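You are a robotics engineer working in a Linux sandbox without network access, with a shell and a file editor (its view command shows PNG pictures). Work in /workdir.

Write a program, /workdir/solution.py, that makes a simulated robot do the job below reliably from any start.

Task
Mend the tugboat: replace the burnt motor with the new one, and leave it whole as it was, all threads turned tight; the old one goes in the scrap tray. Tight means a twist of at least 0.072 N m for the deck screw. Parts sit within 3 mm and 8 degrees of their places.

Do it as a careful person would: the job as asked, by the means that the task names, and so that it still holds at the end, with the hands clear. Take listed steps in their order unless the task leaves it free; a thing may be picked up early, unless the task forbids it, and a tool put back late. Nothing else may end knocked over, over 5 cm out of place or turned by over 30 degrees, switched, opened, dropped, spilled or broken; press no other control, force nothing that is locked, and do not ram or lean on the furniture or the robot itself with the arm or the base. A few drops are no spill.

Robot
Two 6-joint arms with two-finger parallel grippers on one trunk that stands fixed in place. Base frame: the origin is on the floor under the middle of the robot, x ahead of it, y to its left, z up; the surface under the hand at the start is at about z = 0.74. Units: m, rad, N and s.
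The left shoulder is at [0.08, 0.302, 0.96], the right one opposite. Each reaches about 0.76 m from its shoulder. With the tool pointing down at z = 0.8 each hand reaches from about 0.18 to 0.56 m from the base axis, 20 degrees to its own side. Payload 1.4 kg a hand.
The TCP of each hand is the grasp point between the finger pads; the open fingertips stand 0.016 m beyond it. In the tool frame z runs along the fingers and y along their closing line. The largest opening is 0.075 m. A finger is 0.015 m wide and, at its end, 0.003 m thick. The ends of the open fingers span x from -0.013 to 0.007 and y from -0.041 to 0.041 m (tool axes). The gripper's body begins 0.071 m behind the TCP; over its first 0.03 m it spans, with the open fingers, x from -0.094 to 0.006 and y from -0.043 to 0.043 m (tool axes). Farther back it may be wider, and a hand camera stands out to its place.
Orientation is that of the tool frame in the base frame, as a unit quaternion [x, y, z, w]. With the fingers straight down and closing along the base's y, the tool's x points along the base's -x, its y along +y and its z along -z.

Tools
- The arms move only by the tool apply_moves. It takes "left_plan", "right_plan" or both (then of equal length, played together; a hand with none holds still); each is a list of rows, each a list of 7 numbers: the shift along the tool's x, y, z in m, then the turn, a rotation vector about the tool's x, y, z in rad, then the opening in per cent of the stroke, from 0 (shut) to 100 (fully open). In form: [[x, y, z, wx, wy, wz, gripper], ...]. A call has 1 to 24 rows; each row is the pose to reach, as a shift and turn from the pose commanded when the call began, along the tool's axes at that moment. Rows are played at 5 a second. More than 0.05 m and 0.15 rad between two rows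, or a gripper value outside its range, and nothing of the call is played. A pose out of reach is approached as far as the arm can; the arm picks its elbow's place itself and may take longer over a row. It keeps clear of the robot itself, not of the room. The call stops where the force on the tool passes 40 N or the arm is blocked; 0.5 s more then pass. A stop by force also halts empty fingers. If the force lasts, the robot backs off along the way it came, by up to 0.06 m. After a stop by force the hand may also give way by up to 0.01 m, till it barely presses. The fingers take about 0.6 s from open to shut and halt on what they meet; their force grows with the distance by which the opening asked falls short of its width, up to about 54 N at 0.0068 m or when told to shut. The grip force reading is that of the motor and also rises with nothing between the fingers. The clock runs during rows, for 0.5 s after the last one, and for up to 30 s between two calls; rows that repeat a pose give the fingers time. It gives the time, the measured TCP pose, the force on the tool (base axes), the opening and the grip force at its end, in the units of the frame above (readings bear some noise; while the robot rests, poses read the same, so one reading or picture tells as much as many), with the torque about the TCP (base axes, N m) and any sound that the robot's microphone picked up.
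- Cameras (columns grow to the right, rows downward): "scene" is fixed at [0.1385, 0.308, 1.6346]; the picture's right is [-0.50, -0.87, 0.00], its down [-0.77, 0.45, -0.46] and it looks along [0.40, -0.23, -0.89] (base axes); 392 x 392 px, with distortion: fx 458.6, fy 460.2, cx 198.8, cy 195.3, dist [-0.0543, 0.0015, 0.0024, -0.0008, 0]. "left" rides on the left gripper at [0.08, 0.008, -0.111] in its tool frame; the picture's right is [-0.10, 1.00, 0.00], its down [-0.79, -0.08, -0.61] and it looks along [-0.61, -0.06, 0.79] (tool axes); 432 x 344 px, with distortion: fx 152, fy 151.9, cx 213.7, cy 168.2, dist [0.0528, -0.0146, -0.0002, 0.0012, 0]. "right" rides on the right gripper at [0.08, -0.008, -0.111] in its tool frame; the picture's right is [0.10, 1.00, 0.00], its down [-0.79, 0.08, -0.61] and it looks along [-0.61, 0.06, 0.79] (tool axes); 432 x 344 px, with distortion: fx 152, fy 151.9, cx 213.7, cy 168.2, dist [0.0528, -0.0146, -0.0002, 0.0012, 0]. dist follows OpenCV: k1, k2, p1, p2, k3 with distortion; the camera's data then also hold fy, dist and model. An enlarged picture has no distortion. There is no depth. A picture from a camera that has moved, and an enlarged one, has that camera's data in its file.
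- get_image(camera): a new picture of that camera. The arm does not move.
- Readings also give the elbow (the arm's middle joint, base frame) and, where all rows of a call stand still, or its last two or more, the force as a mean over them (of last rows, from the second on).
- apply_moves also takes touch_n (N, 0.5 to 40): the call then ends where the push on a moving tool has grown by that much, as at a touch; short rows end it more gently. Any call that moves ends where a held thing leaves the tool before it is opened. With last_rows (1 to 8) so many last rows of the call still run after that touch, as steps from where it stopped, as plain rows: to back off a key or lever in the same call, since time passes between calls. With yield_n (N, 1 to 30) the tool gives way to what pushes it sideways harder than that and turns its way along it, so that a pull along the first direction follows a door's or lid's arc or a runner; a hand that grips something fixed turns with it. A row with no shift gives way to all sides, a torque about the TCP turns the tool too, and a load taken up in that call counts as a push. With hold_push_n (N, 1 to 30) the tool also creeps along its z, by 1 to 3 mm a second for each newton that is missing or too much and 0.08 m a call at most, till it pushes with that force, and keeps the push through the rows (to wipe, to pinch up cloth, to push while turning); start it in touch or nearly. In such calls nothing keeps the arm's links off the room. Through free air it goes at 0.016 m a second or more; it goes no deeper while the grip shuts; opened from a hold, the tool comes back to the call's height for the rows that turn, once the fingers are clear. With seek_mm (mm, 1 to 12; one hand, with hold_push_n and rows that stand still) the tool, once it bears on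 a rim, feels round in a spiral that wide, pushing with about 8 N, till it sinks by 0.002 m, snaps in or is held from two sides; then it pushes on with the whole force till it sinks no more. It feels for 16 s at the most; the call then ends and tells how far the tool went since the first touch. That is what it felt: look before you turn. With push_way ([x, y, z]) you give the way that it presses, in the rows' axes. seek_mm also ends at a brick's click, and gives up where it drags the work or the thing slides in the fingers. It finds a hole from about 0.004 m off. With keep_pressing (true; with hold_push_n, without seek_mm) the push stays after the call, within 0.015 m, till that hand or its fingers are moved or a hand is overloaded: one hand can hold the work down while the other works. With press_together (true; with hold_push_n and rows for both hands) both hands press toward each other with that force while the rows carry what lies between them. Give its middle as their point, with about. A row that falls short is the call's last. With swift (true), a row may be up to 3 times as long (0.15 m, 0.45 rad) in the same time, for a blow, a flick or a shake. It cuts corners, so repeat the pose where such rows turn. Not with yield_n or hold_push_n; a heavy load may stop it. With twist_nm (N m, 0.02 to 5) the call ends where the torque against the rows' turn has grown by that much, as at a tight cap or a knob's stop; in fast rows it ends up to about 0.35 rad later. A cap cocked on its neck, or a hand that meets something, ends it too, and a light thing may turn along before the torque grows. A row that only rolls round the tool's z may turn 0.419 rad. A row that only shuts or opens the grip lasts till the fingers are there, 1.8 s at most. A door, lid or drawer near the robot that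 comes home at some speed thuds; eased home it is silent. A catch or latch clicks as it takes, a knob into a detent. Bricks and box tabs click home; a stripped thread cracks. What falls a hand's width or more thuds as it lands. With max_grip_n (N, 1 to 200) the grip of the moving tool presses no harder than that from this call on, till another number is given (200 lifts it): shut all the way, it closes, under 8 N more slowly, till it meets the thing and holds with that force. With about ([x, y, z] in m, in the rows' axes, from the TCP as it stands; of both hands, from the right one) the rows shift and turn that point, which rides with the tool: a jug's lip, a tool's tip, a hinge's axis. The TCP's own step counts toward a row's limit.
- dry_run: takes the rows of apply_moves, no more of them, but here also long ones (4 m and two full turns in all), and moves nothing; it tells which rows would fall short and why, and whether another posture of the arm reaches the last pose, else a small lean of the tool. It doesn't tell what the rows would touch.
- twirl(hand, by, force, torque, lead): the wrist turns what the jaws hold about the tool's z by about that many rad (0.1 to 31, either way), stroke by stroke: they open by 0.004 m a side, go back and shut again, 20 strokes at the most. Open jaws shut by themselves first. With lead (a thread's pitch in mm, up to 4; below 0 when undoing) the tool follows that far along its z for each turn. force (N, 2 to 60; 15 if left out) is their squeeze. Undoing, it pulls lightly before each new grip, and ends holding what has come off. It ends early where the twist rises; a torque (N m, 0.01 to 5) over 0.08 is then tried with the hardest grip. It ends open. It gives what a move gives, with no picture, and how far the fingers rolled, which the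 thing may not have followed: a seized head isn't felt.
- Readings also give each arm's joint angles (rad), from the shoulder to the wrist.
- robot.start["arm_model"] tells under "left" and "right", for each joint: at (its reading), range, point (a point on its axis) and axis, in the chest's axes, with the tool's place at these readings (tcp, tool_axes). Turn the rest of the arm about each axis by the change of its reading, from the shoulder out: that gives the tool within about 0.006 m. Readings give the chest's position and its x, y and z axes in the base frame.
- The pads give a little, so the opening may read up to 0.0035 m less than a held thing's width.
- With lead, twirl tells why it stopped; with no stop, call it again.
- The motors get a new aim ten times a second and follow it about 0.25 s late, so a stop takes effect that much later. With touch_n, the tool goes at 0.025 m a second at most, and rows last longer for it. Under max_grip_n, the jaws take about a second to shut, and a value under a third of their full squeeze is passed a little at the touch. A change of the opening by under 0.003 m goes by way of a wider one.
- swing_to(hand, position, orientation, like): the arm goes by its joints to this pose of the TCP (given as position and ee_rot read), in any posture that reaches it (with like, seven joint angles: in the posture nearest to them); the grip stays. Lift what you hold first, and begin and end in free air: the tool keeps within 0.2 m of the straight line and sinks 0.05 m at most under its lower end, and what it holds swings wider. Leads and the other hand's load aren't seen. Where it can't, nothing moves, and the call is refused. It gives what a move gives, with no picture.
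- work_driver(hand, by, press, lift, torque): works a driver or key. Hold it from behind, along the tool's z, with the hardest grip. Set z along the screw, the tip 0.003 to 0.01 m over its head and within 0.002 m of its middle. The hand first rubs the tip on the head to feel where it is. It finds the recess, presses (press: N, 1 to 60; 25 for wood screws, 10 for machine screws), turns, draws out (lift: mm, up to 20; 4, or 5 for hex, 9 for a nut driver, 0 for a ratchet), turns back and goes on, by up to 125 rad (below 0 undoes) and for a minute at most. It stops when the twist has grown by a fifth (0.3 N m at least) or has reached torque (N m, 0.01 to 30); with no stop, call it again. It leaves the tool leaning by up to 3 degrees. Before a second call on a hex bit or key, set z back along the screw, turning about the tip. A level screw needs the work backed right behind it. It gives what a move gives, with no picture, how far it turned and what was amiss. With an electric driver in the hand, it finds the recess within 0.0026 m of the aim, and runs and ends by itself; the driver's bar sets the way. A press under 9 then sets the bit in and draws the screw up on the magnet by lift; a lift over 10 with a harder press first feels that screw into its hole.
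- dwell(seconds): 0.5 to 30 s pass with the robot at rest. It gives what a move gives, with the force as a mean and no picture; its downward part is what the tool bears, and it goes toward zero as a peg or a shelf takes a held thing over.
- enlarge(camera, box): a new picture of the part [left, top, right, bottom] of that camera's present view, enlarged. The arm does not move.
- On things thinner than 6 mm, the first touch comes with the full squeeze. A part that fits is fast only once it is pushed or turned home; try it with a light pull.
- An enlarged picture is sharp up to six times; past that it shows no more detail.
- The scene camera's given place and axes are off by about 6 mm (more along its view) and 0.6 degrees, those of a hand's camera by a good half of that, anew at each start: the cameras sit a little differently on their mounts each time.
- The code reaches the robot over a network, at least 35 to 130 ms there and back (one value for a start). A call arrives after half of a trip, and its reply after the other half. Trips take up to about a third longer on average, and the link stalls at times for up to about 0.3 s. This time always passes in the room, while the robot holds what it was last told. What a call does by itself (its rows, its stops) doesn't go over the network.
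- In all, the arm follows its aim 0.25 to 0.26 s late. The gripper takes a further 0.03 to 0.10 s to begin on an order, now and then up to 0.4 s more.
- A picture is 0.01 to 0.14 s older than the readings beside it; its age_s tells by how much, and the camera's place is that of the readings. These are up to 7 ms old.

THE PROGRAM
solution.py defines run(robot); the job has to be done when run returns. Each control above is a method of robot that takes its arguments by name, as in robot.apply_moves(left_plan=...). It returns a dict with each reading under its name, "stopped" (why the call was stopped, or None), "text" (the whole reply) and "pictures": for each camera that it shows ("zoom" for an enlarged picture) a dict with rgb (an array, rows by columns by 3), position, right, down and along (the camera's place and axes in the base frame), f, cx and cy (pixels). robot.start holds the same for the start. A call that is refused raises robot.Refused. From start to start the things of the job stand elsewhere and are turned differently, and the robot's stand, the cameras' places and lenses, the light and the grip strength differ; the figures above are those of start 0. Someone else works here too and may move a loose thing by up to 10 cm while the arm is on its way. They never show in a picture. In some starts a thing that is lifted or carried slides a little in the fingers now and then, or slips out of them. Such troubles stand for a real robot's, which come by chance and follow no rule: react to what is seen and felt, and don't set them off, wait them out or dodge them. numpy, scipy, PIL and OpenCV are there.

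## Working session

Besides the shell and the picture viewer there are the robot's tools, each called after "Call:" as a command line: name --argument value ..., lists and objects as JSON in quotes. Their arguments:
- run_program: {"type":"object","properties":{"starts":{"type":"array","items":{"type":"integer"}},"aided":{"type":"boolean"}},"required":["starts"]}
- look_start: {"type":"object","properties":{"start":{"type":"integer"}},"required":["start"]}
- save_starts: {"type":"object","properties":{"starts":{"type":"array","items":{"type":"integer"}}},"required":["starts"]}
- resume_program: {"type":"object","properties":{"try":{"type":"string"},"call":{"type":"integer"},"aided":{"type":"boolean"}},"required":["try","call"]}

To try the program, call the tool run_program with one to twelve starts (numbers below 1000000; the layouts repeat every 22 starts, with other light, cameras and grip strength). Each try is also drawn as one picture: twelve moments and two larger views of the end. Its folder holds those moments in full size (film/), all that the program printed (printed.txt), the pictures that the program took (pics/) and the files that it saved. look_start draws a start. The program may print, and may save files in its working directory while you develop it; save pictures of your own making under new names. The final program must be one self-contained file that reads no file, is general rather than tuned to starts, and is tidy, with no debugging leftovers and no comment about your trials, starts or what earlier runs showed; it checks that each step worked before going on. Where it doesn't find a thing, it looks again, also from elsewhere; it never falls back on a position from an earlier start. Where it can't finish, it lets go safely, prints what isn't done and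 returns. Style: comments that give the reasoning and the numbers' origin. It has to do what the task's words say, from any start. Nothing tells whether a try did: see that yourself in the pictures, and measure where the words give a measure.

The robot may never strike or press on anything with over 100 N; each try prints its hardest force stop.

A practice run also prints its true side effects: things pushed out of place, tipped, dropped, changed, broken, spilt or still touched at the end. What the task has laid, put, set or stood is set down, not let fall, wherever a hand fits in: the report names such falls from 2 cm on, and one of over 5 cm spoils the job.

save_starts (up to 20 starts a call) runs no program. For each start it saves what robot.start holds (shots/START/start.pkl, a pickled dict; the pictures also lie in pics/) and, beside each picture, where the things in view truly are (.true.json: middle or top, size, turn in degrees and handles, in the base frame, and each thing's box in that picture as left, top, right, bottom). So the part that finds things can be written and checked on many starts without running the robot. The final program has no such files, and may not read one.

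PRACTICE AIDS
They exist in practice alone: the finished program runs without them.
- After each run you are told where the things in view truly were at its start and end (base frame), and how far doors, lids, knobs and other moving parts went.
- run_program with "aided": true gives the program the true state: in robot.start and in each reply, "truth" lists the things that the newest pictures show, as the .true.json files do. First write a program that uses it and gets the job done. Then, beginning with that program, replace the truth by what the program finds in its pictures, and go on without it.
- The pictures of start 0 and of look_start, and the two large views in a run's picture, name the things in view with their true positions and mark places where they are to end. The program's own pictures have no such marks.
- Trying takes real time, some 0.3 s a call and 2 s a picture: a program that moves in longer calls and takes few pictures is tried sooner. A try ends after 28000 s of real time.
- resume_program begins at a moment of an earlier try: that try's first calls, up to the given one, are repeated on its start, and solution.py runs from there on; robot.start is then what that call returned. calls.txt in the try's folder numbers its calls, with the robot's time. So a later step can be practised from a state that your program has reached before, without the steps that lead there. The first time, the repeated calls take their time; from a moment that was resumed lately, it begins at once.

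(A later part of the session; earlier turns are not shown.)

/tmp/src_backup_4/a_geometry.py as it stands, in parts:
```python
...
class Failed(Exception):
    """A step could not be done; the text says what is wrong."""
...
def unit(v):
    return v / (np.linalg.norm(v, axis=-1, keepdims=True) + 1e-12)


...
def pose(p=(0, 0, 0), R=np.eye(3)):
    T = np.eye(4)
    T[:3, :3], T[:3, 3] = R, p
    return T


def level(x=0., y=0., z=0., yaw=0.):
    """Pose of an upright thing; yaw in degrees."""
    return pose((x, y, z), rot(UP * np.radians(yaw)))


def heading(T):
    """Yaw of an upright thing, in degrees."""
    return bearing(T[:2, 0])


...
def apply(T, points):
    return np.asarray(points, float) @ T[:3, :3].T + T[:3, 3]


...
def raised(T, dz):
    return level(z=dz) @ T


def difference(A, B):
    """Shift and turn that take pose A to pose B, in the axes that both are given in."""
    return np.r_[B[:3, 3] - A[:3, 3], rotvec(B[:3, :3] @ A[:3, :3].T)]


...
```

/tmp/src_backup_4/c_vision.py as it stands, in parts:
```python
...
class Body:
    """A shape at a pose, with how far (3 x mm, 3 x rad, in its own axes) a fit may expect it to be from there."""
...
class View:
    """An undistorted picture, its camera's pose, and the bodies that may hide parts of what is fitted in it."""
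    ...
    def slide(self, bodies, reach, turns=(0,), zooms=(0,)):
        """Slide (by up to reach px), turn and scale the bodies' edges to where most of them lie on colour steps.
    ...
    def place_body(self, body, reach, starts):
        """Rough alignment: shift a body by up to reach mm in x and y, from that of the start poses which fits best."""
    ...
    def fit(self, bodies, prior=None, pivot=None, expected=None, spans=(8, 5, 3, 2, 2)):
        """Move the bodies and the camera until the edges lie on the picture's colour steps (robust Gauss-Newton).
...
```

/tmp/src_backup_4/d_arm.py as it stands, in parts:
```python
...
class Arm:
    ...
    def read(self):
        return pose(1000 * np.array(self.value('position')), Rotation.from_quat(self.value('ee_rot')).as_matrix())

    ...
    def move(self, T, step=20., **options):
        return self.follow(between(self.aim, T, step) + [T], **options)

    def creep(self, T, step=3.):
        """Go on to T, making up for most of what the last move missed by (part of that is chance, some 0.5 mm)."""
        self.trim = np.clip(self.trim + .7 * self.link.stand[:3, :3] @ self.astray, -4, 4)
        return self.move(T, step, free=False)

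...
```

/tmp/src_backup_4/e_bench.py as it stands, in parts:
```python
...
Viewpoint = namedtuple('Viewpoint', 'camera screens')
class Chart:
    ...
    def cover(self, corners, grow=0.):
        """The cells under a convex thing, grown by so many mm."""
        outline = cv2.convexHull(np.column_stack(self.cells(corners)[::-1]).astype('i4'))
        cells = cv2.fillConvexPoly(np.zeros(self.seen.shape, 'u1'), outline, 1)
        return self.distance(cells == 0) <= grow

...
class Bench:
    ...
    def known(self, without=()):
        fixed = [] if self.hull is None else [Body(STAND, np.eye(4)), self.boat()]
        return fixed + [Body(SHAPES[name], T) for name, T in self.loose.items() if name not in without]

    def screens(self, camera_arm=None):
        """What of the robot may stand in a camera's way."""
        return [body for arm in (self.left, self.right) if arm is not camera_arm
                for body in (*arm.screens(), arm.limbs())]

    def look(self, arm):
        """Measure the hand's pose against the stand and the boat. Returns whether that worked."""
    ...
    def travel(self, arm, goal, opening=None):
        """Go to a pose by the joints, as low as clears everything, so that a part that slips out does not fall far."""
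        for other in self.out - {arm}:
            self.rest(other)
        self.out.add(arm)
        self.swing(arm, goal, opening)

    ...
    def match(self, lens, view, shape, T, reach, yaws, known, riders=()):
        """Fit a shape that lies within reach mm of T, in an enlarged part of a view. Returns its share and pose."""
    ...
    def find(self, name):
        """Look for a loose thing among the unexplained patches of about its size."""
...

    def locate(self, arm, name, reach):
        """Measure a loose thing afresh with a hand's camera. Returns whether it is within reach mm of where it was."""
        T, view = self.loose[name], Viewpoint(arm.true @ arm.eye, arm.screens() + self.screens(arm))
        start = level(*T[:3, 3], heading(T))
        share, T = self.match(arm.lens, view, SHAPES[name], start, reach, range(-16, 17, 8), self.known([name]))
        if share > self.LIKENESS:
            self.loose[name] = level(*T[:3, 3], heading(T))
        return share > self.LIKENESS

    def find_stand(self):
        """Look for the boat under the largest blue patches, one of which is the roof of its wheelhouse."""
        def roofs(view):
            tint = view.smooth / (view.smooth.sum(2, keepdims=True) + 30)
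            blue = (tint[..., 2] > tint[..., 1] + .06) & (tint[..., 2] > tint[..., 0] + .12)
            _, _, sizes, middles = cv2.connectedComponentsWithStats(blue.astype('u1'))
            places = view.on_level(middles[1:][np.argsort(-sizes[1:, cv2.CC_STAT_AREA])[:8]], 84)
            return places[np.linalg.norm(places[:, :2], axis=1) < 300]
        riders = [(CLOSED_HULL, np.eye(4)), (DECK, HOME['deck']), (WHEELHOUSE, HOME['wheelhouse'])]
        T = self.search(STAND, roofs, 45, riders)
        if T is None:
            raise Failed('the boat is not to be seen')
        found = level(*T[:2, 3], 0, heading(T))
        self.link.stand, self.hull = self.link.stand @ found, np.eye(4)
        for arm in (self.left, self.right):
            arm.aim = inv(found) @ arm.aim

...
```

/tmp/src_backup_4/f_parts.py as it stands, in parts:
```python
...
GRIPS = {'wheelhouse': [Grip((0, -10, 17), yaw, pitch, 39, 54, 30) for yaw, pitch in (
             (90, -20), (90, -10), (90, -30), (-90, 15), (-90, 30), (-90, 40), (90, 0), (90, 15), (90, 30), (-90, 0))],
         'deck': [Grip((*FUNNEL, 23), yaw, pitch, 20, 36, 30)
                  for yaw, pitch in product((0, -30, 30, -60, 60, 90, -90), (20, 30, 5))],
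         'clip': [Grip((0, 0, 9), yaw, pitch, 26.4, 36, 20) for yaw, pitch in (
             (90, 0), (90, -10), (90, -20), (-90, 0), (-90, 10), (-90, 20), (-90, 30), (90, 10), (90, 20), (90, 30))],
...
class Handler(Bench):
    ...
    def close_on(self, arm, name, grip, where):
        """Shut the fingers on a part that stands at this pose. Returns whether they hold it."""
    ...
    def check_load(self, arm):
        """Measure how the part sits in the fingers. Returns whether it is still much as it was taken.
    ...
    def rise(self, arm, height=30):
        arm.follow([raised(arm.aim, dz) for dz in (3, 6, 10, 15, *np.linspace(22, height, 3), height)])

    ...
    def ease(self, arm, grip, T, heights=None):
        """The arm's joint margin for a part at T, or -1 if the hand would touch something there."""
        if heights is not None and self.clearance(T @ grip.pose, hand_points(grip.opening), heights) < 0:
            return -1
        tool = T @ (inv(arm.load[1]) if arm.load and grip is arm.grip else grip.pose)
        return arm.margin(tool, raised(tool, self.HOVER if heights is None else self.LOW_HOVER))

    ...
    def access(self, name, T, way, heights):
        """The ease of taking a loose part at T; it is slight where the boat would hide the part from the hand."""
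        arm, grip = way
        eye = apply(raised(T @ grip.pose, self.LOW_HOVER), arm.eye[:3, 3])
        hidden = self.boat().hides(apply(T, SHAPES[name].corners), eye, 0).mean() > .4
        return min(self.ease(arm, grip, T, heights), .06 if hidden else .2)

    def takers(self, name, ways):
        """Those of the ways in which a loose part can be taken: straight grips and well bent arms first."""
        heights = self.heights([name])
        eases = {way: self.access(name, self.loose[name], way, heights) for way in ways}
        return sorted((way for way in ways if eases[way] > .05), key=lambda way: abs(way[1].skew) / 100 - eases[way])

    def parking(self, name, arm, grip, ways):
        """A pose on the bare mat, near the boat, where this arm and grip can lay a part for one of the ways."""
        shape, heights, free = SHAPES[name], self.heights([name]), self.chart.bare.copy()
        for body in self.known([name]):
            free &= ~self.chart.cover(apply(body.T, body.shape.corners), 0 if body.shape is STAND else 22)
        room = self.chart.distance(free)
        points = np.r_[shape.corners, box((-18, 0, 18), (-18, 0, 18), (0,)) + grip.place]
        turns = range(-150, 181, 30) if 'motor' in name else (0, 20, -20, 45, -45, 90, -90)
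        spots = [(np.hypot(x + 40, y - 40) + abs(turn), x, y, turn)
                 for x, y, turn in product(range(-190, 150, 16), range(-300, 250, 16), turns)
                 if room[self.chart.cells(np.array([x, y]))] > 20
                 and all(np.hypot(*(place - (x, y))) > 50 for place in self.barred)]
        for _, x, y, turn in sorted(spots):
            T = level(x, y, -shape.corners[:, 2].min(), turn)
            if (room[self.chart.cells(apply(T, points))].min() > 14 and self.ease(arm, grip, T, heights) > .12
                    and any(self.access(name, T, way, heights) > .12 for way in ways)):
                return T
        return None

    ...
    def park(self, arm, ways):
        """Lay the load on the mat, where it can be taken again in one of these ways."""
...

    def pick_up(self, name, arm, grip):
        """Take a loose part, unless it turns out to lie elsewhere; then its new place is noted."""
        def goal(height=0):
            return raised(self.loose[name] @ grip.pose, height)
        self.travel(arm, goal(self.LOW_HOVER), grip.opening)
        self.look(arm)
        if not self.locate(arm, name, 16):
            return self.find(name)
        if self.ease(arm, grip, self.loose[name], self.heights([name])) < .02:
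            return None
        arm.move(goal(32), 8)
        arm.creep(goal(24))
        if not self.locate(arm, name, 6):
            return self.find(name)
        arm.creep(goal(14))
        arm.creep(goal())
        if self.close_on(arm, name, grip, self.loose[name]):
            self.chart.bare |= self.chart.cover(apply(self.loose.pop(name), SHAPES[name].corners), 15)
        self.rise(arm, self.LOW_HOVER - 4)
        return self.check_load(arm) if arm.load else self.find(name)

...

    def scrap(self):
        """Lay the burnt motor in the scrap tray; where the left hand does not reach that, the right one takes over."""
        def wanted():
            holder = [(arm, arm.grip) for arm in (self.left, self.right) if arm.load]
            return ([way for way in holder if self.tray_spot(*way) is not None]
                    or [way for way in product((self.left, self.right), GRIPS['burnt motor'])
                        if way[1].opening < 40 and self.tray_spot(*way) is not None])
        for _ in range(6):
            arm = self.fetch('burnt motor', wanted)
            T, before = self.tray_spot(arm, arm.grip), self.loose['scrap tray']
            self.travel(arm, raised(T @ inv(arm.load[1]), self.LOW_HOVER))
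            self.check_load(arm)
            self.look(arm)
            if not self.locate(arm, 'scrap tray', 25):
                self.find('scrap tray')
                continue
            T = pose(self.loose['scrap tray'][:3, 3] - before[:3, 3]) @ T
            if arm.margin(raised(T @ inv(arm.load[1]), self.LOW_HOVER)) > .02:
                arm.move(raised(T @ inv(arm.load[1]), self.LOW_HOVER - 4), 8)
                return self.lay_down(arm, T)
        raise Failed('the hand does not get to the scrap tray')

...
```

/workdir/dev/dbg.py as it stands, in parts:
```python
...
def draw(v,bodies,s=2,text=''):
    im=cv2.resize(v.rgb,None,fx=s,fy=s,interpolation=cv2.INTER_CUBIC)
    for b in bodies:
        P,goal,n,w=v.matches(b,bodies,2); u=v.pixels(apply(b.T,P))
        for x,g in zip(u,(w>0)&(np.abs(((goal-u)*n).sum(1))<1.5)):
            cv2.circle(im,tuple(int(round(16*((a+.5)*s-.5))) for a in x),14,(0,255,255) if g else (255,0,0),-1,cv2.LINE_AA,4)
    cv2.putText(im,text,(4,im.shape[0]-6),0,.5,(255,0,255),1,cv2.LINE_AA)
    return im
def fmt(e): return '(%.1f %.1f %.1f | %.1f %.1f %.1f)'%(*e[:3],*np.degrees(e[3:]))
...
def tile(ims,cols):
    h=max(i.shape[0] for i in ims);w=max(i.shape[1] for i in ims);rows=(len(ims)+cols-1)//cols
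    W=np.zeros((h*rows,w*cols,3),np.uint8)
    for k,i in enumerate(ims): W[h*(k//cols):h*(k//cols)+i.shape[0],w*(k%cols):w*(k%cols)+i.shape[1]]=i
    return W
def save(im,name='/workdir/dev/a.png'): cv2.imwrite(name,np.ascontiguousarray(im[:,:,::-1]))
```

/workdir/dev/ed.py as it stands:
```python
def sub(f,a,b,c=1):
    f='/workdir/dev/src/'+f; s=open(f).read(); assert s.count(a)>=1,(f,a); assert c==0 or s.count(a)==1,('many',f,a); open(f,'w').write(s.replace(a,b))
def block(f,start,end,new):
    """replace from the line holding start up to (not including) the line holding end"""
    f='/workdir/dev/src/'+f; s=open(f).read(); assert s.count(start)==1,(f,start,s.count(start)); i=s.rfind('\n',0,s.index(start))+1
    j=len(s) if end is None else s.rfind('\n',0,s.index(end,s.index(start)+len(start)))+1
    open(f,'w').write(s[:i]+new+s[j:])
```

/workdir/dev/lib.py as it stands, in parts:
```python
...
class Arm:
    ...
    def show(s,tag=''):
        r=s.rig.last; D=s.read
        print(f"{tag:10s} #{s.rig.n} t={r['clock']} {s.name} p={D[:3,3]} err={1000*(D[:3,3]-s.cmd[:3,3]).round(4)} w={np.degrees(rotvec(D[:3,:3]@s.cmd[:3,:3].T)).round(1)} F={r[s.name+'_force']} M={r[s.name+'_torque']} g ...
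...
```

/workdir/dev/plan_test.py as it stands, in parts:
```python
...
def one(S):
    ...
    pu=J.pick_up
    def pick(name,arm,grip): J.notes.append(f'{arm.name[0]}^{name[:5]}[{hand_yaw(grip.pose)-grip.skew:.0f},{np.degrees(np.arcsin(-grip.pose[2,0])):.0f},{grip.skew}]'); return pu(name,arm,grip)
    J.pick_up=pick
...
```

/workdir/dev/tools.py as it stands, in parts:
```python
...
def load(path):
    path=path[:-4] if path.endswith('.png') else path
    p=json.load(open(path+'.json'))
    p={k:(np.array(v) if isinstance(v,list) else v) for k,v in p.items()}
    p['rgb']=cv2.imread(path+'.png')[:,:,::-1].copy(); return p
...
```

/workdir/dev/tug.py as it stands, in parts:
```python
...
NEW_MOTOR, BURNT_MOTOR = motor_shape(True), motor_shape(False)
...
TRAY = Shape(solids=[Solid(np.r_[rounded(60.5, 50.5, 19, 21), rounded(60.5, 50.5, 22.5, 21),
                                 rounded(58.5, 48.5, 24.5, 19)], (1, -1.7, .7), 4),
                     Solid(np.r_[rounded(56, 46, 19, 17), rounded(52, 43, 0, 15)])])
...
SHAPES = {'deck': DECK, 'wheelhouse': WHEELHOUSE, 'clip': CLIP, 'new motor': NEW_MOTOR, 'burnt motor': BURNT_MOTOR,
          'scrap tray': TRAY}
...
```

View /workdir/dev/a.png

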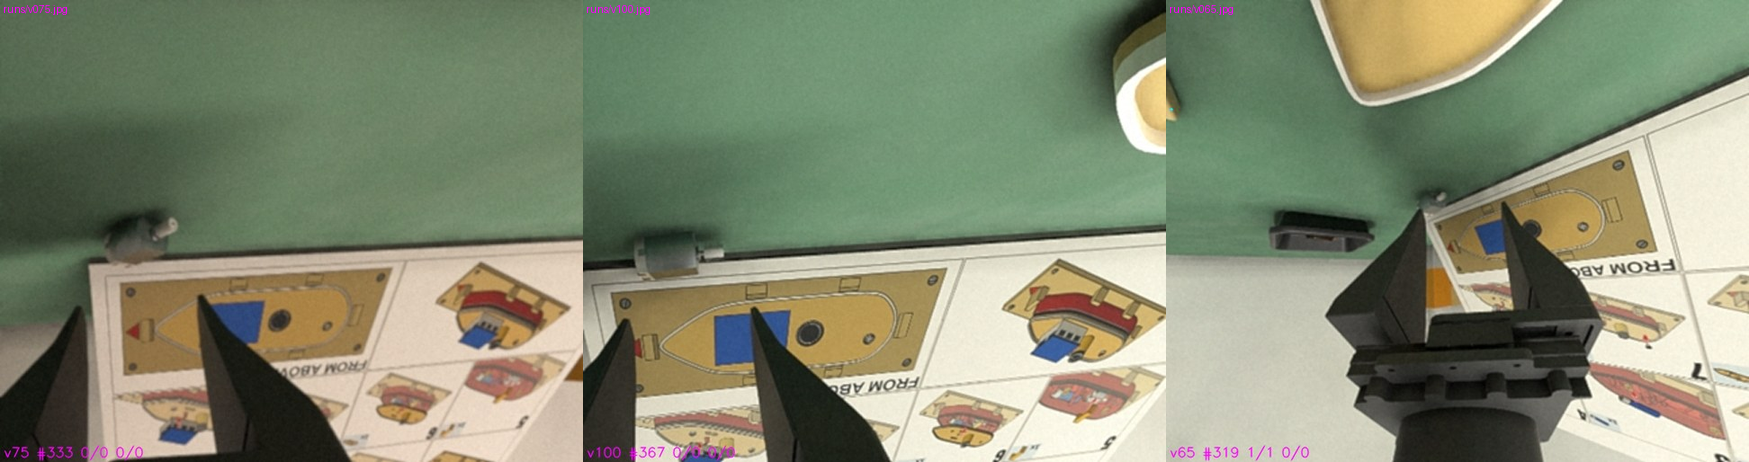

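```bash
cd /workdir/dev; python3 - <<'EOF'
from ed import *
block('c_vision.py','    def place_body(self','    def fit(self','''    def place_body(self, body, reach, starts, rise=1e-3):
        """Rough alignment: shift a body by up to reach mm, from that of the start poses which fits best.

        Along the line of sight the shortest shift is taken, with rise mm in z counting like 1 mm in x or y.
        """
        best, eye, scale = (0, body.T), self.camera[:3, 3], np.array([1, 1, rise])
        reach *= self.f / np.linalg.norm(body.T[:3, 3] - eye)
        for body.T in starts:
            score, points, pixels, _ = self.slide([body], reach)
            if score > best[0]:
                rays, ways = unit(self.rays(pixels) / scale), (points - eye) / scale
                best = (score, pose((rays * (rays * ways).sum(1)[:, None] - ways).mean(0) * scale) @ body.T)
        body.T = body.expected = best[1]

''')
block('e_bench.py',"        # Where a hand's own pose is in doubt","        return body.share * (",'''        # Where a hand's own pose is in doubt, the thing may seem to float or to lean; far from where the hand last saw
        # the stand, its pitch may be off by 0.05 rad. Only the tray is large enough to tell its height by its size.
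        arm, doubt = {arm.lens: arm for arm in (self.left, self.right)}.get(lens), 1
        if arm:
            blind = .05 * min(1, np.abs(arm.q - arm.looked_at).max())
            doubt = max(1, .7 * arm.unsure, blind * np.linalg.norm(T[:2, 3] - view.camera[:2, 3]))
        heights = range(-12, 13, 4) if near and shape is TRAY else (0,)
        body = Body(shape, T, (8, 8, .5 + doubt, .01 + doubt / 300, .01 + doubt / 300, .2), riders)
        view.place_body(body, reach, [raised(T, z) @ level(yaw=yaw) for z, yaw in product(heights, yaws)], doubt / 8)
        view.fit([body], spans=(12, 8, 5, 3, 2) if doubt > 3 or len(heights) > 1 else (6, 4, 3, 2))
''')
EOF
./build.sh; cat > t.py <<'EOF'
from dbg import *
import re,glob
def num(s): return [float(a) for a in re.findall(r'-?\d+\.?\d*',s)]
ims=[]
for s in (40,41):
    d=f'../runs/053_start{s}'; L=open(d+'/log.txt').read().split('\n'); n=0
    for i,l in enumerate(L):
        if 'LOC new' in l and 'False' in l:
            n+=1
            if n>8: break
            x=num(l.split('T@')[0]); T=level(*x[:3],x[5])@level(0,-4.2); v=int(re.match(r'\s+v(\d+)',L[i-1])[1])
            rgb,f,c,cam,Ts=pickle.load(open(f'{d}/v{v:03d}.pkl','rb')); V=View(dict(rgb=rgb,f=f,cx=c[0],cy=c[1]),cam)
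            doubt=.05*np.linalg.norm(T[:2,3]-cam[:2,3])
            b=Body(NEW_MOTOR,T,(8,8,.5+doubt,.01+doubt/300,.01+doubt/300,.2)); V.place_body(b,16,[T@level(yaw=y) for y in range(-16,17,8)],doubt/8); r=b.T
            V.fit([b],spans=(12,8,5,3,2)); print(s,v,'%.2f'%b.share,fmt(difference(T,r)),fmt(difference(T,b.T)))
            if n in(2,3,4,5): ims.append(draw(V,[b],1,'%.2f'%b.share))
save(tile(ims,4))
EOF
python3 t.py
```

```text
40 76 0.47 (1.6 0.8 4.2 | 0.0 0.0 0.0) (1.6 1.1 4.4 | 0.3 0.3 1.9)
40 95 0.51 (0.8 1.7 2.6 | 0.0 0.0 0.0) (-0.3 1.6 3.3 | 0.5 0.8 1.5)
40 113 0.48 (1.1 2.6 3.5 | 0.0 0.0 0.0) (0.6 1.9 4.0 | 0.5 0.6 1.7)
40 132 0.52 (0.7 2.6 2.7 | 0.0 0.0 0.0) (0.3 2.4 2.9 | 0.4 0.7 1.5)
40 169 0.48 (0.3 3.6 2.0 | 0.0 0.0 0.0) (-0.3 3.3 2.2 | 0.5 0.8 1.7)
40 189 0.43 (0.5 1.8 1.8 | 0.0 0.0 0.0) (-1.9 1.7 2.5 | 0.7 0.4 0.8)
40 209 0.48 (0.8 1.7 2.6 | 0.0 0.0 0.0) (-0.7 1.8 3.3 | 0.4 0.7 1.3)
40 227 0.44 (0.8 1.7 2.6 | 0.0 0.0 0.0) (0.3 1.3 3.3 | 0.1 0.4 0.9)
41 66 0.23 (13.2 3.0 13.4 | 0.0 0.0 -8.0) (8.6 7.7 16.9 | -1.7 -0.3 -2.5)
41 101 0.45 (1.4 -0.4 4.2 | 0.0 0.0 0.0) (-0.5 -0.5 5.1 | -0.0 -0.8 2.6)
41 134 0.48 (1.6 -2.3 4.9 | 0.0 0.0 0.0) (0.4 -1.9 5.1 | -0.2 -0.9 2.5)
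41 167 0.49 (1.6 -2.3 4.9 | 0.0 0.0 0.0) (-0.1 -1.9 5.6 | -0.0 -0.7 2.7)
41 199 0.43 (1.5 -4.2 4.8 | 0.0 0.0 0.0) (-3.3 -3.9 6.0 | 1.2 -0.8 -0.7)
41 232 0.48 (1.6 -2.3 5.0 | 0.0 0.0 0.0) (-0.9 -2.4 5.6 | -0.2 -0.8 2.2)
41 265 0.44 (1.6 -2.3 4.9 | 0.0 0.0 0.0) (-1.0 -2.1 5.5 | -0.4 -1.1 1.6)
41 298 0.47 (1.5 -2.4 5.0 | 0.0 0.0 0.0) (-1.5 -1.8 5.7 | 0.0 -0.3 1.9)
```

View /workdir/dev/a.png

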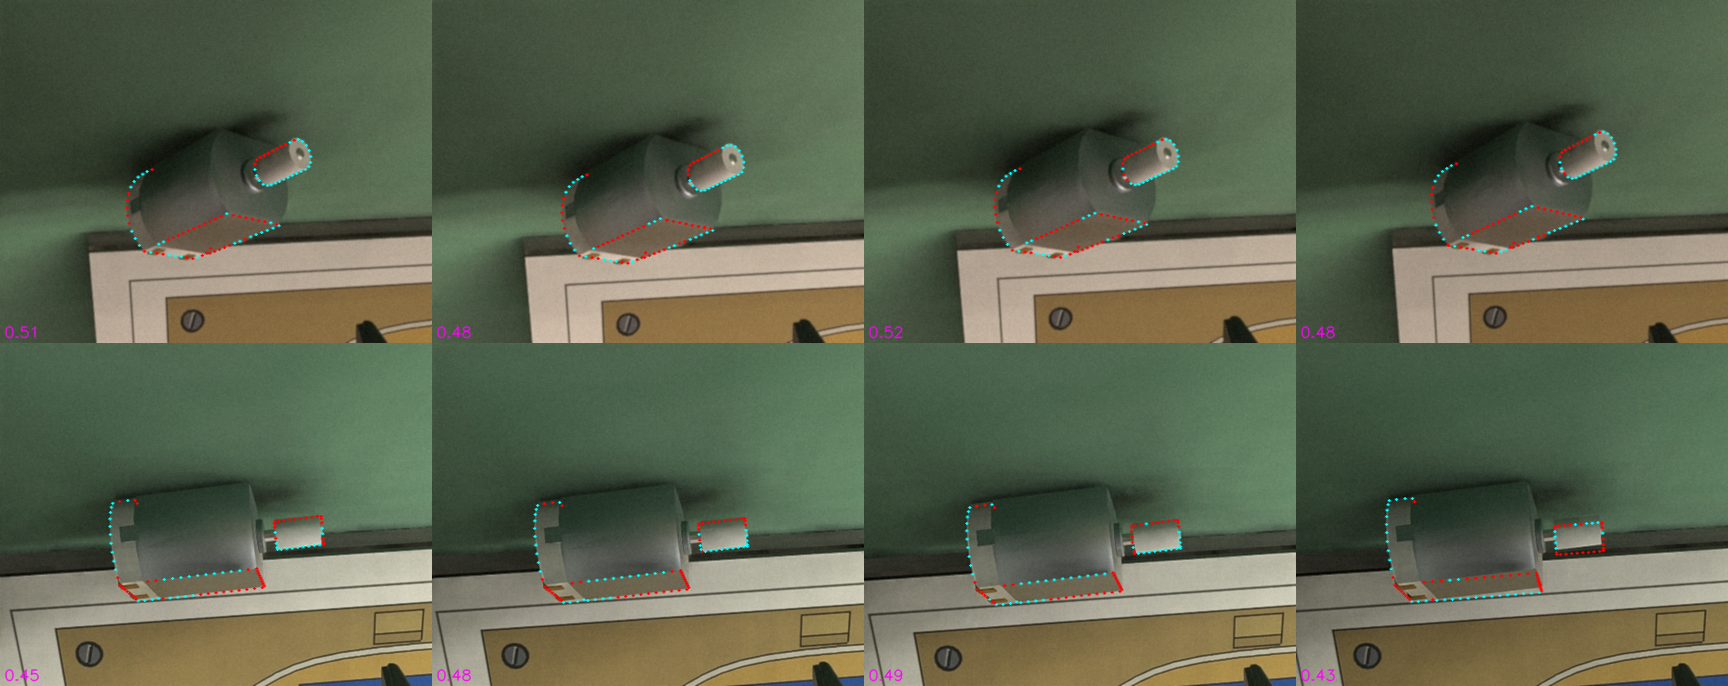

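```bash
cd /workdir/dev; python3 - <<'EOF'
from ed import *
block('e_bench.py','    def locate(self','    def find_stand(self','''    def locate(self, arm, name, reach, likeness=LIKENESS):
        """Measure a loose thing afresh with a hand's camera. Returns whether it is within reach mm of where it was."""
        T, view = self.loose[name], Viewpoint(arm.true @ arm.eye, arm.screens() + self.screens(arm))
        start = level(*T[:3, 3], heading(T))
        share, T = self.match(arm.lens, view, SHAPES[name], start, reach, range(-16, 17, 8), self.known([name]))
        if share > likeness:
            self.loose[name] = level(*T[:3, 3], heading(T))
        return share > likeness

''')
block('f_parts.py','    def pick_up(self','    def scrap(self','''    def pick_up(self, name, arm, grip, again):
        """Take a loose part, unless it turns out to lie elsewhere; then its new place is noted.

        From a low angle as few as four in ten of its edges may show. That will do once it has been looked for again.
        """
        likeness = .36 if again else self.LIKENESS

        def goal(height=0):
            return raised(self.loose[name] @ grip.pose, height)
        self.travel(arm, goal(self.LOW_HOVER), grip.opening)
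        self.look(arm)
        if not self.locate(arm, name, 16, likeness):
            return self.find(name)
        if self.ease(arm, grip, self.loose[name], self.heights([name])) < .02:
            return None
        arm.move(goal(32), 8)
        arm.creep(goal(24))
        if not self.locate(arm, name, 6, likeness):
            return self.find(name)
        arm.creep(goal(14))
        arm.creep(goal())
        if self.close_on(arm, name, grip, self.loose[name]):
            self.chart.bare |= self.chart.cover(apply(self.loose.pop(name), SHAPES[name].corners), 15)
        self.rise(arm, self.LOW_HOVER - 4)
        return self.check_load(arm) if arm.load else self.find(name)

    def fetch(self, name, wanted):
        """Get a part into a hand in one of the ways that wanted() lists, laying it elsewhere first if need be."""
        tried = []
        for _ in range(10):
            ways, arm = wanted(), next((arm for arm in (self.left, self.right) if arm.load), None)
            if arm and (arm, arm.grip) in ways:
                return arm
            if arm:
                self.park(arm, ways)
                tried = []
                continue
            way = next(iter(self.takers(name, ways, tried)), None)
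            if way is None:
                others = self.takers(name, list(product((self.left, self.right), GRIPS[name])), tried)
                way = next((way for way in others if self.parking(name, *way, ways) is not None), None)
            if way is None:
                self.find(name)
                raise Failed(f'neither hand can take the {name} where it lies')
            self.pick_up(name, *way, bool(tried))
            tried.append(way)
        raise Failed(f'the {name} could not be picked up')

''')
block('f_parts.py','    def takers(self','    def parking(self','''    def takers(self, name, ways, tried):
        """The ways, not yet tried twice, in which a loose part can be taken: straight grips and bent arms first."""
        heights = self.heights([name])
        eases = {way: self.access(name, self.loose[name], way, heights) for way in ways if tried.count(way) < 2}
        return sorted((way for way in eases if eases[way] > .05), key=lambda way: abs(way[1].skew) / 100 - eases[way])

''')
sub('../plan_test.py','def pick(name,arm,grip):','def pick(name,arm,grip,a):'); sub('../plan_test.py','return pu(name,arm,grip)','return pu(name,arm,grip,a)')
EOF
./build.sh; grep -n -B12 -A14 'stopped' ../runs/053_start34/log.txt | grep -v '      v' | cut -c1-220 | head -60; grep -h -E '^While|Failed|Slipped' ../runs/053_*/log.txt | sort | uniq -c
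```

```text
377-   #293 NOTE load burnt motor 0.83 (-0.1 -0.4 1.3 | 0.2 0.2 0.5) left tip [-176.    38.2   40.8] off (-1.5 -0.2 -0.7 | 0.2 0.5 -0.3) F [-0.4 -0.3  2.6] M [-0.01, 0.09, -0.08] gap 19.1 ff 21.5
378-   load (-0.4 2.3 13.5 | -127.4 127.1 0.3)
379-   T@292 tugboat hull [ 0. -1. 35.] yaw -91.0 tilt 0 [ 8. 63.]
380-   T@292 burnt motor [-175.   40.   45.] yaw 90.0 tilt 1 [37. 53.]
382-   #296 move left tip [-174.7   38.2   41.4] off (-0.2 -0.2 -0.1 | 0.1 0.3 0.0) F [ 0.2 -1.1  1.3] M [0.07, 0.01, -0.06] gap 19.1 ff 22.4
383-#296 ...lay_down left (-174.0 36.0 7.5 | 0.0 0.0 0.0)
384-   #298 move left tip [-176.    37.9    4.1] off (-1.5 -0.5 0.6 | 0.0 0.2 0.2) F [3.9 2.7 2.5] M [-0.05, 0.01, -0.05] gap 19.1 ff 21.6
385-   #299 move left tip [-176.3   37.1    3.4] off (-1.8 -1.2 2.0 | -0.4 0.3 0.3) F [-3.1  1.5 10.6] M [0.15, 0.01, 0.01] gap 19.1 ff 21.6
386-   #300 move left tip [-176.3   37.1    2.9] off (-1.8 -1.1 3.4 | -0.8 0.5 0.6) F [-2.8  1.6 14.8] M [0.13, -0.07, 0.02] gap 19.1 ff 21.4
387-   #300 NOTE laid burnt motor left tip [-176.3   37.1    2.9] off (-1.8 -1.1 3.4 | -0.8 0.5 0.6) F [-2.8  1.6 14.8] M [0.13, -0.07, 0.02] gap 19.1 ff 21.4
388:   #301 ! stopped in row 1 (left hand): the force on the tool passed its limit at 40 N (the readings are from after the stop); the commanded pose is now the measured one
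389-   #301 jaws left tip [-176.9   36.8    2.4] off (-2.3 -1.3 2.9 | -1.1 0.7 0.8) F [-4.2  1.5  2.7] M [-0.02, -0.01, -0.02] gap 32.0 ff 0.0
390-#302 ..pick_up burnt motor right Grip(yaw 90 pitch 40 skew 0)
391-#302 ...travel right (-175.8 28.3 53.9 | -104.7 103.6 38.1) 32
392-#302 ....rest left
395-   LOC burnt motor True (-174.5 38.0 8.4 | 0.0 0.0 1.8) T@306 [-176.   39.    8.] yaw 1.0 tilt 0 unsure 2.4 elbow 1.25
396-   #308 move right tip [-167.8   39.4   42.9] off (6.6 2.0 3.8 | 0.4 -0.4 -0.3) F [-7.8 -9.   1.7] M [0.03, -0.02, -0.06] gap 32.0 ff 0.1
397-   #309 move right tip [-173.5   35.2   30.5] off (1.0 -2.2 -0.6 | 0.3 -0.3 -0.0) F [1.6 2.1 2.5] M [-0.12, 0.0, -0.06] gap 32.0 ff 0.2
399-   LOC burnt motor True (-176.2 38.0 9.6 | 0.0 0.0 2.0) T@309 [-176.   39.    8.] yaw 1.0 tilt 0 unsure 4.1 elbow 1.28
400-   #311 move right tip [-177.5   37.8   23. ] off (-1.4 0.5 0.8 | 0.2 -0.1 0.3) F [-0.8 -2.4  3.7] M [-0.13, 0.01, 0.01] gap 32.0 ff 0.1
401-   #312 move right tip [-176.5   38.1    9.3] off (-0.3 0.8 1.1 | 0.1 -0.2 0.1) F [0.  0.5 3. ] M [-0.14, 0.01, -0.05] gap 32.0 ff 0.0
402-   #313 jaws right tip [-176.8   38.8    8.1] off (-0.6 1.4 -0.2 | 0.6 -0.0 0.3) F [2.3 3.4 3.5] M [-0.17, 0.03, -0.04] gap 18.8 ff 22.4
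--
752-   #506 jaws left tip [11.3 73.4 55.3] off (-0.9 0.7 0.9 | 0.1 -0.1 0.8) F [ 4.5 -0.6  5.7] M [-0.01, 0.01, -0.09] gap 7.6 ff 57.1
753-   #507 NOTE turned aft 147.94 0.12 left tip [ 9.7 67.8 55. ] off (-1.7 0.3 -0.7 | 0.5 0.7 2.8) F [-9.1 -2.1  2.8] M [0.13, -0.04, 0.12] gap 7.6 ff 56.7
754-   T@506 deck screw [ -8. -35.  54.] yaw 46.0 tilt 0 [48. 59.]
755-   T@506 deck screw [11. 71. 50.] yaw -149.0 tilt 0 [44. 55.]
756-   #508 jaws left tip [ 9.5 68.  55.4] off (-1.7 0.6 -0.3 | 0.3 0.6 0.9) F [ 0.5 -1.2  4.2] M [0.06, -0.07, 0.07] gap 19.5 ff 0.1
757-   #511 jaws left tip [10.9 73.7 55.3] off (-1.3 1.0 0.9 | -0.1 -0.1 0.8) F [ 7.6 -1.7  6.1] M [-0.09, 0.04, 0.0] gap 7.6 ff 57.1
758-   #512 NOTE turned aft 148.06 0.13 left tip [ 8.9 68.1 55.1] off (-2.4 0.6 -0.5 | 0.5 0.9 2.8) F [-9.3 -0.8  1.9] M [0.07, -0.05, 0.13] gap 7.6 ff 56.5
759-   T@511 deck screw [ -8. -35.  54.] yaw 47.0 tilt 0 [48. 59.]
760-   T@511 deck screw [10. 71. 50.] yaw 63.0 tilt 0 [44. 55.]
761-   #513 jaws left tip [ 7.3 68.2 55.4] off (-3.8 0.9 -0.3 | 0.2 0.8 0.8) F [-3.1  0.2  5. ] M [0.02, -0.09, 0.06] gap 20.5 ff 0.0
763-   #517 jaws left tip [10.1 73.9 55.4] off (-0.6 0.6 1.0 | 0.0 0.1 0.8) F [-3.9  0.3  3.9] M [-0.07, -0.09, -0.05] gap 7.6 ff 56.4
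764:   #518 ! stopped in row 6 (left hand): the torque grew by the amount asked; the commanded pose is now the measured one
765-   #518 NOTE turned aft 28.07 0 left tip [11.4 71.7 56.8] off (0.0 0.0 0.0 | 0.0 0.0 0.0) F [-8.9  1.  -0.5] M [0.04, -0.04, -0.07] gap 7.6 ff 57.5
766-   T@517 deck screw [ -6. -35.  55.] yaw 48.0 tilt 0 [49. 60.]
767-   T@517 deck screw [10. 71. 50.] yaw 34.0 tilt 0 [45. 56.]
768-   #519 jaws left tip [11.5 71.5 57. ] off (0.1 -0.2 0.2 | -0.1 0.0 0.7) F [-4.3  1.1  0.6] M [-0.03, -0.02, -0.09] gap 19.5 ff 0.0
770-   #523 jaws left tip [ 5.2 69.  55.4] off (-3.4 0.3 -0.0 | -0.1 0.7 0.3) F [-9.7  0.2  2.8] M [0.08, -0.07, 0.09] gap 14.5 ff 0.1
771-   #525 jaws left tip [ 8.7 69.2 55.6] off (-1.7 -0.3 1.3 | 0.1 0.3 -0.4) F [-0.1 -0.1  3.2] M [-0.08, 0.11, -0.07] gap 7.3 ff 57.0
772-   #526 NOTE turned aft 37.75 0.24 left tip [ 9.8 68.8 55.5] off (1.0 -0.0 -0.2 | 0.1 0.1 1.8) F [-8.6 -1.2  2.6] M [0.09, -0.05, 0.24] gap 7.3 ff 56.9
773-   T@525 deck screw [11. 69. 49.] yaw 19.0 tilt 0 [44. 55.]
774-   #527 jaws left tip [ 7.7 68.1 55.2] off (-0.9 -0.6 -0.5 | 0.0 0.3 -0.6) F [-4.9 -0.6  3.2] M [0.03, -0.04, 0.07] gap 20.5 ff 0.3
776-   #531 jaws left tip [ 6.9 67.1 56.4] off (-2.0 -0.9 1.0 | -0.0 0.3 -0.8) F [-2.6  0.9  2.2] M [0.11, 0.07, 0.12] gap 15.5 ff 0.0
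777-   #533 jaws left tip [10.2 68.5 55.4] off (-0.5 -0.4 1.0 | 0.2 0.3 -0.2) F [-9.1  0.9  1.5] M [-0.02, -0.04, -0.07] gap 7.3 ff 56.7
778-   #534 NOTE turned aft 37.99 0.21 left tip [10.3 67.7 55. ] off (1.3 -0.3 -0.8 | 0.1 0.4 1.8) F [-7.7 -0.6  2.2] M [0.02, 0.01, 0.21] gap 7.3 ff 57.4
--
836-   T@590 deck screw [ -8. -35.  50.] yaw -4.0 tilt 0 [45. 56.]
837-   #592 jaws left tip [-10.3 -36.6  54.5] off (-3.8 0.9 -0.7 | 0.3 0.9 0.6) F [ 6.2 -2.9  2.8] M [0.08, -0.05, 0.09] gap 19.8 ff 0.0
838-   #595 jaws left tip [ -6.5 -32.7  54.9] off (-1.5 -0.3 0.6 | -0.1 0.3 0.6) F [-0.4  0.1  3.2] M [-0.07, -0.01, -0.03] gap 7.3 ff 57.4
839-   #596 NOTE turned fore 147.96 0.12 left tip [ -8.  -35.4  54.4] off (-1.9 2.0 -0.7 | 0.9 0.6 2.7) F [-10.3   1.9   1.4] M [0.05, -0.03, 0.12] gap 7.3 ff 56.7
840-   T@595 deck screw [ -7. -35.  50.] yaw -152.0 tilt 0 [44. 55.]
841-   #597 jaws left tip [ -9.1 -35.3  54.3] off (-2.7 2.1 -0.9 | 0.5 0.7 0.9) F [-9.9  0.9  2.1] M [0.03, -0.11, 0.08] gap 20.5 ff 0.1
842-   #600 jaws left tip [ -5.8 -31.1  55.1] off (-0.8 1.2 0.7 | -0.0 0.2 0.9) F [-9.5  4.1  1.2] M [-0.08, -0.08, -0.03] gap 7.6 ff 57.4
843-   #601 NOTE turned fore 148.61 0.09 left tip [ -8.4 -37.3  54.8] off (-2.3 0.2 -0.6 | 0.3 0.4 2.3) F [-9.7  0.5  1.1] M [0.12, -0.07, 0.09] gap 7.3 ff 57.5
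844-   T@600 deck screw [ -8. -35.  50.] yaw 59.0 tilt 0 [44. 55.]
845-   #602 jaws left tip [ -9.6 -36.6  54.7] off (-3.3 0.9 -0.6 | 0.4 0.8 1.0) F [-10.7   2.4   0.2] M [-0.09, -0.05, 0.03] gap 20.5 ff 0.0
847-   #606 jaws left tip [ -6.3 -32.1  55. ] off (-1.3 0.2 0.6 | 0.1 0.2 1.0) F [-0.7  0.   3.1] M [-0.03, 0.04, -0.1] gap 7.6 ff 57.0
848:   #607 ! stopped in row 6 (left hand): the torque grew by the amount asked; the commanded pose is now the measured one
      2     if not J.attempt(text,g): raise Failed('gave up at '+text)
      7     raise Failed(f'the {name} could not be picked up')
      1     raise Failed(f'the {name} is not to be seen standing on the table')
      1   #1233 step 7 Failed('the new motor could not be picked up')
      1   #1240 step 7 Failed('the new motor could not be picked up')
      1   #1371 step 7 Failed('the new motor is not to be seen standing on the table')
      1   #1690 step 7 Failed('the new motor could not be picked up')
      1   #2149 step 7 Failed('the new motor could not be picked up')
      1   #608 step 7 Failed('the new motor could not be picked up')
      1   #773 step 7 Failed('the new motor could not be picked up')
      1   #906 step 7 Failed('the new motor could not be picked up')
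      2 FAIL Failed('gave up at put the new motor in')
      7 While trying to put the new motor in: the new motor could not be picked up
      1 While trying to put the new motor in: the new motor is not to be seen standing on the table
      2 tug.Failed: gave up at put the new motor in
      7 tug.Failed: the new motor could not be picked up
      1 tug.Failed: the new motor is not to be seen standing on the table
```

```bash
cd /workdir/dev; python3 stats.py 053 head twist seat 2>&1 | cut -c1-250 | head -90
```

```text
34 ua56.4(.0) ua60.3(.52) uf55.3(.86) uf58.9(.86)
   n [13, 13, 15, 16] missed 0 [0.11, 0.06, 0.12, 0.13, 0.0, 0.24, 0.21] [0.09, 0.12, 0.09, 0.0, 0.17, 0.21, 0.36]
    p:new m(0.6 0.6 0.9 | 2.8 -0.5 -0.6) s:new m(-0.9 -0.3 0.5 | -1.1 0.9 -0.7) p:clip(0.2 -1.1 0.2 | 0.4 0.0 -0.3) p:deck(1.5 -0.5 0.0 | -0.1 0.5 0.0) s:deck(-0.1 -0.1 -0.2 | 0.2 0.5 0.2) p:wheel(-0.5 0.3 -0.3 | -0.1 0.1 0.1)
35 ua56.6(.97) ua60.9(.45) uf55.3(.86) uf60.2(.72)
   n [13, 13, 16, 16] missed 0 [0.12, 0.09, 0.09, 0.0, 0.19, 0.23, 0.3] [0.1, 0.09, 0.09, 0.0, 0.0, 0.3, 0.22]
    p:new m(0.3 -0.6 0.5 | 0.5 -1.0 -0.6) s:new m(0.2 -0.6 0.0 | 0.8 0.1 0.9) p:clip(-0.2 -0.6 0.2 | 0.2 0.3 -0.1) p:deck(3.0 0.0 14.7 | -1.7 0.3 0.4) p:deck(-1.0 -1.1 0.0 | 0.3 0.1 0.1) s:deck(-0.3 -0.1 -0.2 | 0.3 0.5 0.3) p:wheel(-2.2 -2.6 0.4 | 0.
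36 ua56.9(.0) ua60.7(.41) uf55.5(.9) uf58.7(.66)
   n [13, 13, 16, 17] missed 0 [0.09, 0.12, 0.12, 0.0, 0.23, 0.16, 0.26] [0.08, 0.16, 0.0, 0.18, 0.26, 0.2, 0.24]
    p:new m(0.8 -0.3 8.3 | -2.5 0.0 0.3) p:new m(-0.7 2.5 4.0 | -1.4 0.3 0.1) p:new m(0.3 -0.8 1.6 | -0.2 0.8 0.4) s:new m(-0.4 -1.4 0.3 | -3.2 2.0 0.2) p:clip(-0.6 -1.2 0.7 | -0.1 0.1 -0.3) p:deck(1.5 -0.7 0.2 | -0.0 0.4 -0.0) s:deck(0.0 -0.2 -0.0 |
37 ua56.3(.0) ua60.5(.52) uf55.1(.83) uf58.8(.83)
   n [13, 13, 15, 17] missed 0 [0.08, 0.07, 0.08, 0.12, 0.0, 0.19, 0.26] [0.1, 0.09, 0.0, 0.05, 0.18, 0.22, 0.26]
    p:new m(-0.7 -0.6 0.9 | -1.0 0.2 -0.1) s:new m(-0.4 -0.2 -0.2 | 0.3 0.2 0.1) p:clip(0.5 0.3 0.9 | -0.0 0.3 0.1) p:deck(-2.0 0.1 0.8 | 0.0 0.5 0.2) s:deck(-0.4 -0.0 0.2 | 0.2 0.7 0.2) p:wheel(-0.2 0.5 -0.1 | 0.3 0.0 -0.2)
38 ua57.0(.0) ua59.9(.55) uf55.6(.93) uf58.8(.97)
   n [13, 13, 16, 15] missed 0 [0.08, 0.07, 0.14, 0.0, 0.17, 0.19, 0.2] [0.12, 0.13, 0.09, 0.12, 0.0, 0.26, 0.22]
    p:new m(-0.0 0.4 0.9 | -1.0 0.4 0.2) s:new m(-0.1 0.4 0.3 | -0.9 0.2 0.4) p:clip(-0.5 -0.9 0.5 | -0.0 0.1 -0.1) p:deck(1.3 -1.1 0.1 | 0.0 0.4 0.1) s:deck(-0.4 -0.0 0.2 | 0.0 0.7 0.1) p:wheel(-0.2 -0.7 0.1 | -0.1 0.1 -0.1)
39 ua57.3(.0) ua60.6(.66) uf55.8(.0) uf59.2(.93)
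   n [14, 13, 18, 17] missed 4 [0.16, 0.0, 0.23, None, None, 0.06, 0.33] [0.09, 0.07, 0.09, 0.0, 0.18, 0.28, 0.27]
    p:new m(0.7 1.0 4.5 | -0.3 -0.4 0.2) p:new m(0.5 1.1 0.8 | 1.3 -0.8 0.0) s:new m(-0.3 0.3 0.0 | -1.4 -0.1 0.4) p:clip(0.3 1.3 0.2 | -0.2 0.2 0.3) p:deck(-0.8 1.8 -0.2 | 0.1 0.1 -0.1) s:deck(-0.4 0.1 -0.2 | 0.3 0.6 0.2) p:wheel(-0.3 0.1 -0.7 | -0.
40 ua56.3(.97) ua59.8(.45) uf54.9(.86) uf58.9(.72)
   n [13, 13] missed 0
   
41 ua56.4(.0) ua59.9(.45) uf55.0(.93) uf58.9(.72)
   n [13, 13] missed 0
   
42 ua56.2(.0) ua59.8(.46) uf54.9(.93) uf59.2(.72)
   n [13, 13, 18, 16] missed 0 [0.11, 0.0, 0.19, 0.18, 0.26, 0.19, 0.27] [0.06, 0.1, 0.07, 0.0, 0.16, 0.2, 0.23]
    p:new m(-0.1 -0.3 0.2 | 0.3 -1.1 -0.4) s:new m(0.1 -0.3 -0.3 | 0.4 -0.3 -0.4) p:clip(-0.1 -0.9 0.6 | -0.3 0.2 0.0) p:deck(1.2 0.0 0.6 | 0.1 0.6 0.3) s:deck(-0.2 -0.1 -0.0 | 0.1 0.6 0.1) p:wheel(-0.1 0.7 0.3 | 0.2 0.1 -0.1)
43 ua55.8(.0) ua59.7(.45) uf54.8(.86) uf58.5(.79)
   n [13, 13, 15, 15] missed 0 [0.09, 0.1, 0.05, 0.09, 0.0, 0.2, 0.2] [0.06, 0.07, 0.09, 0.06, 0.0, 0.31, 0.22]
    p:new m(-0.3 0.5 -0.0 | 0.0 -1.2 -0.2) s:new m(-0.6 -1.1 3.4 | 2.0 -0.8 -0.1) p:new m(0.4 -0.3 2.5 | 1.3 0.5 0.6) p:new m(-0.7 -0.1 2.0 | 3.2 0.4 -0.1) p:new m(1.0 1.9 5.5 | 0.1 0.3 -0.5) p:new m(0.3 -0.2 1.8 | 0.0 0.3 -0.2) s:new m(-0.7 -0.5 -0.
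44 ua56.8(.0) ua60.1(.52) uf55.1(.97) uf59.2(.72)
   n [13, 13, 16, 16] missed 0 [0.09, 0.08, 0.1, 0.0, 0.17, 0.22, 0.21] [0.05, 0.11, 0.09, 0.0, 0.19, 0.2, 0.31]
    p:new m(-0.6 1.0 0.7 | -0.5 0.3 0.3) s:new m(0.1 0.2 0.2 | -0.9 0.4 0.7) p:clip(0.4 0.9 2.0 | 0.3 0.4 -0.3) p:deck(-0.9 -0.2 0.6 | -0.1 0.5 -0.1) s:deck(-0.1 0.2 0.2 | 0.1 0.7 0.2) p:wheel(-0.5 -1.1 0.6 | 0.3 0.2 -0.5)
45 ua56.2(.0) ua60.1(.48) uf55.9(.97) uf60.4(.69)
   n [13, 13, 15, 17] missed 0 [0.07, 0.09, 0.11, 0.12, 0.0, 0.2, 0.28] [0.07, 0.13, 0.0, 0.0, 0.24, 0.15, 0.29]
    p:new m(0.2 0.1 0.3 | -0.3 0.6 -0.2) s:new m(-0.0 -0.2 -0.2 | -1.1 0.6 0.0) p:clip(-0.2 0.5 0.2 | 0.1 0.5 -0.0) p:deck(1.2 -0.4 0.0 | 0.1 0.7 0.1) s:deck(-0.2 -0.0 0.4 | 0.1 0.8 0.1) p:wheel(-0.4 -0.4 -0.6 | 0.0 0.1 -0.1)
```

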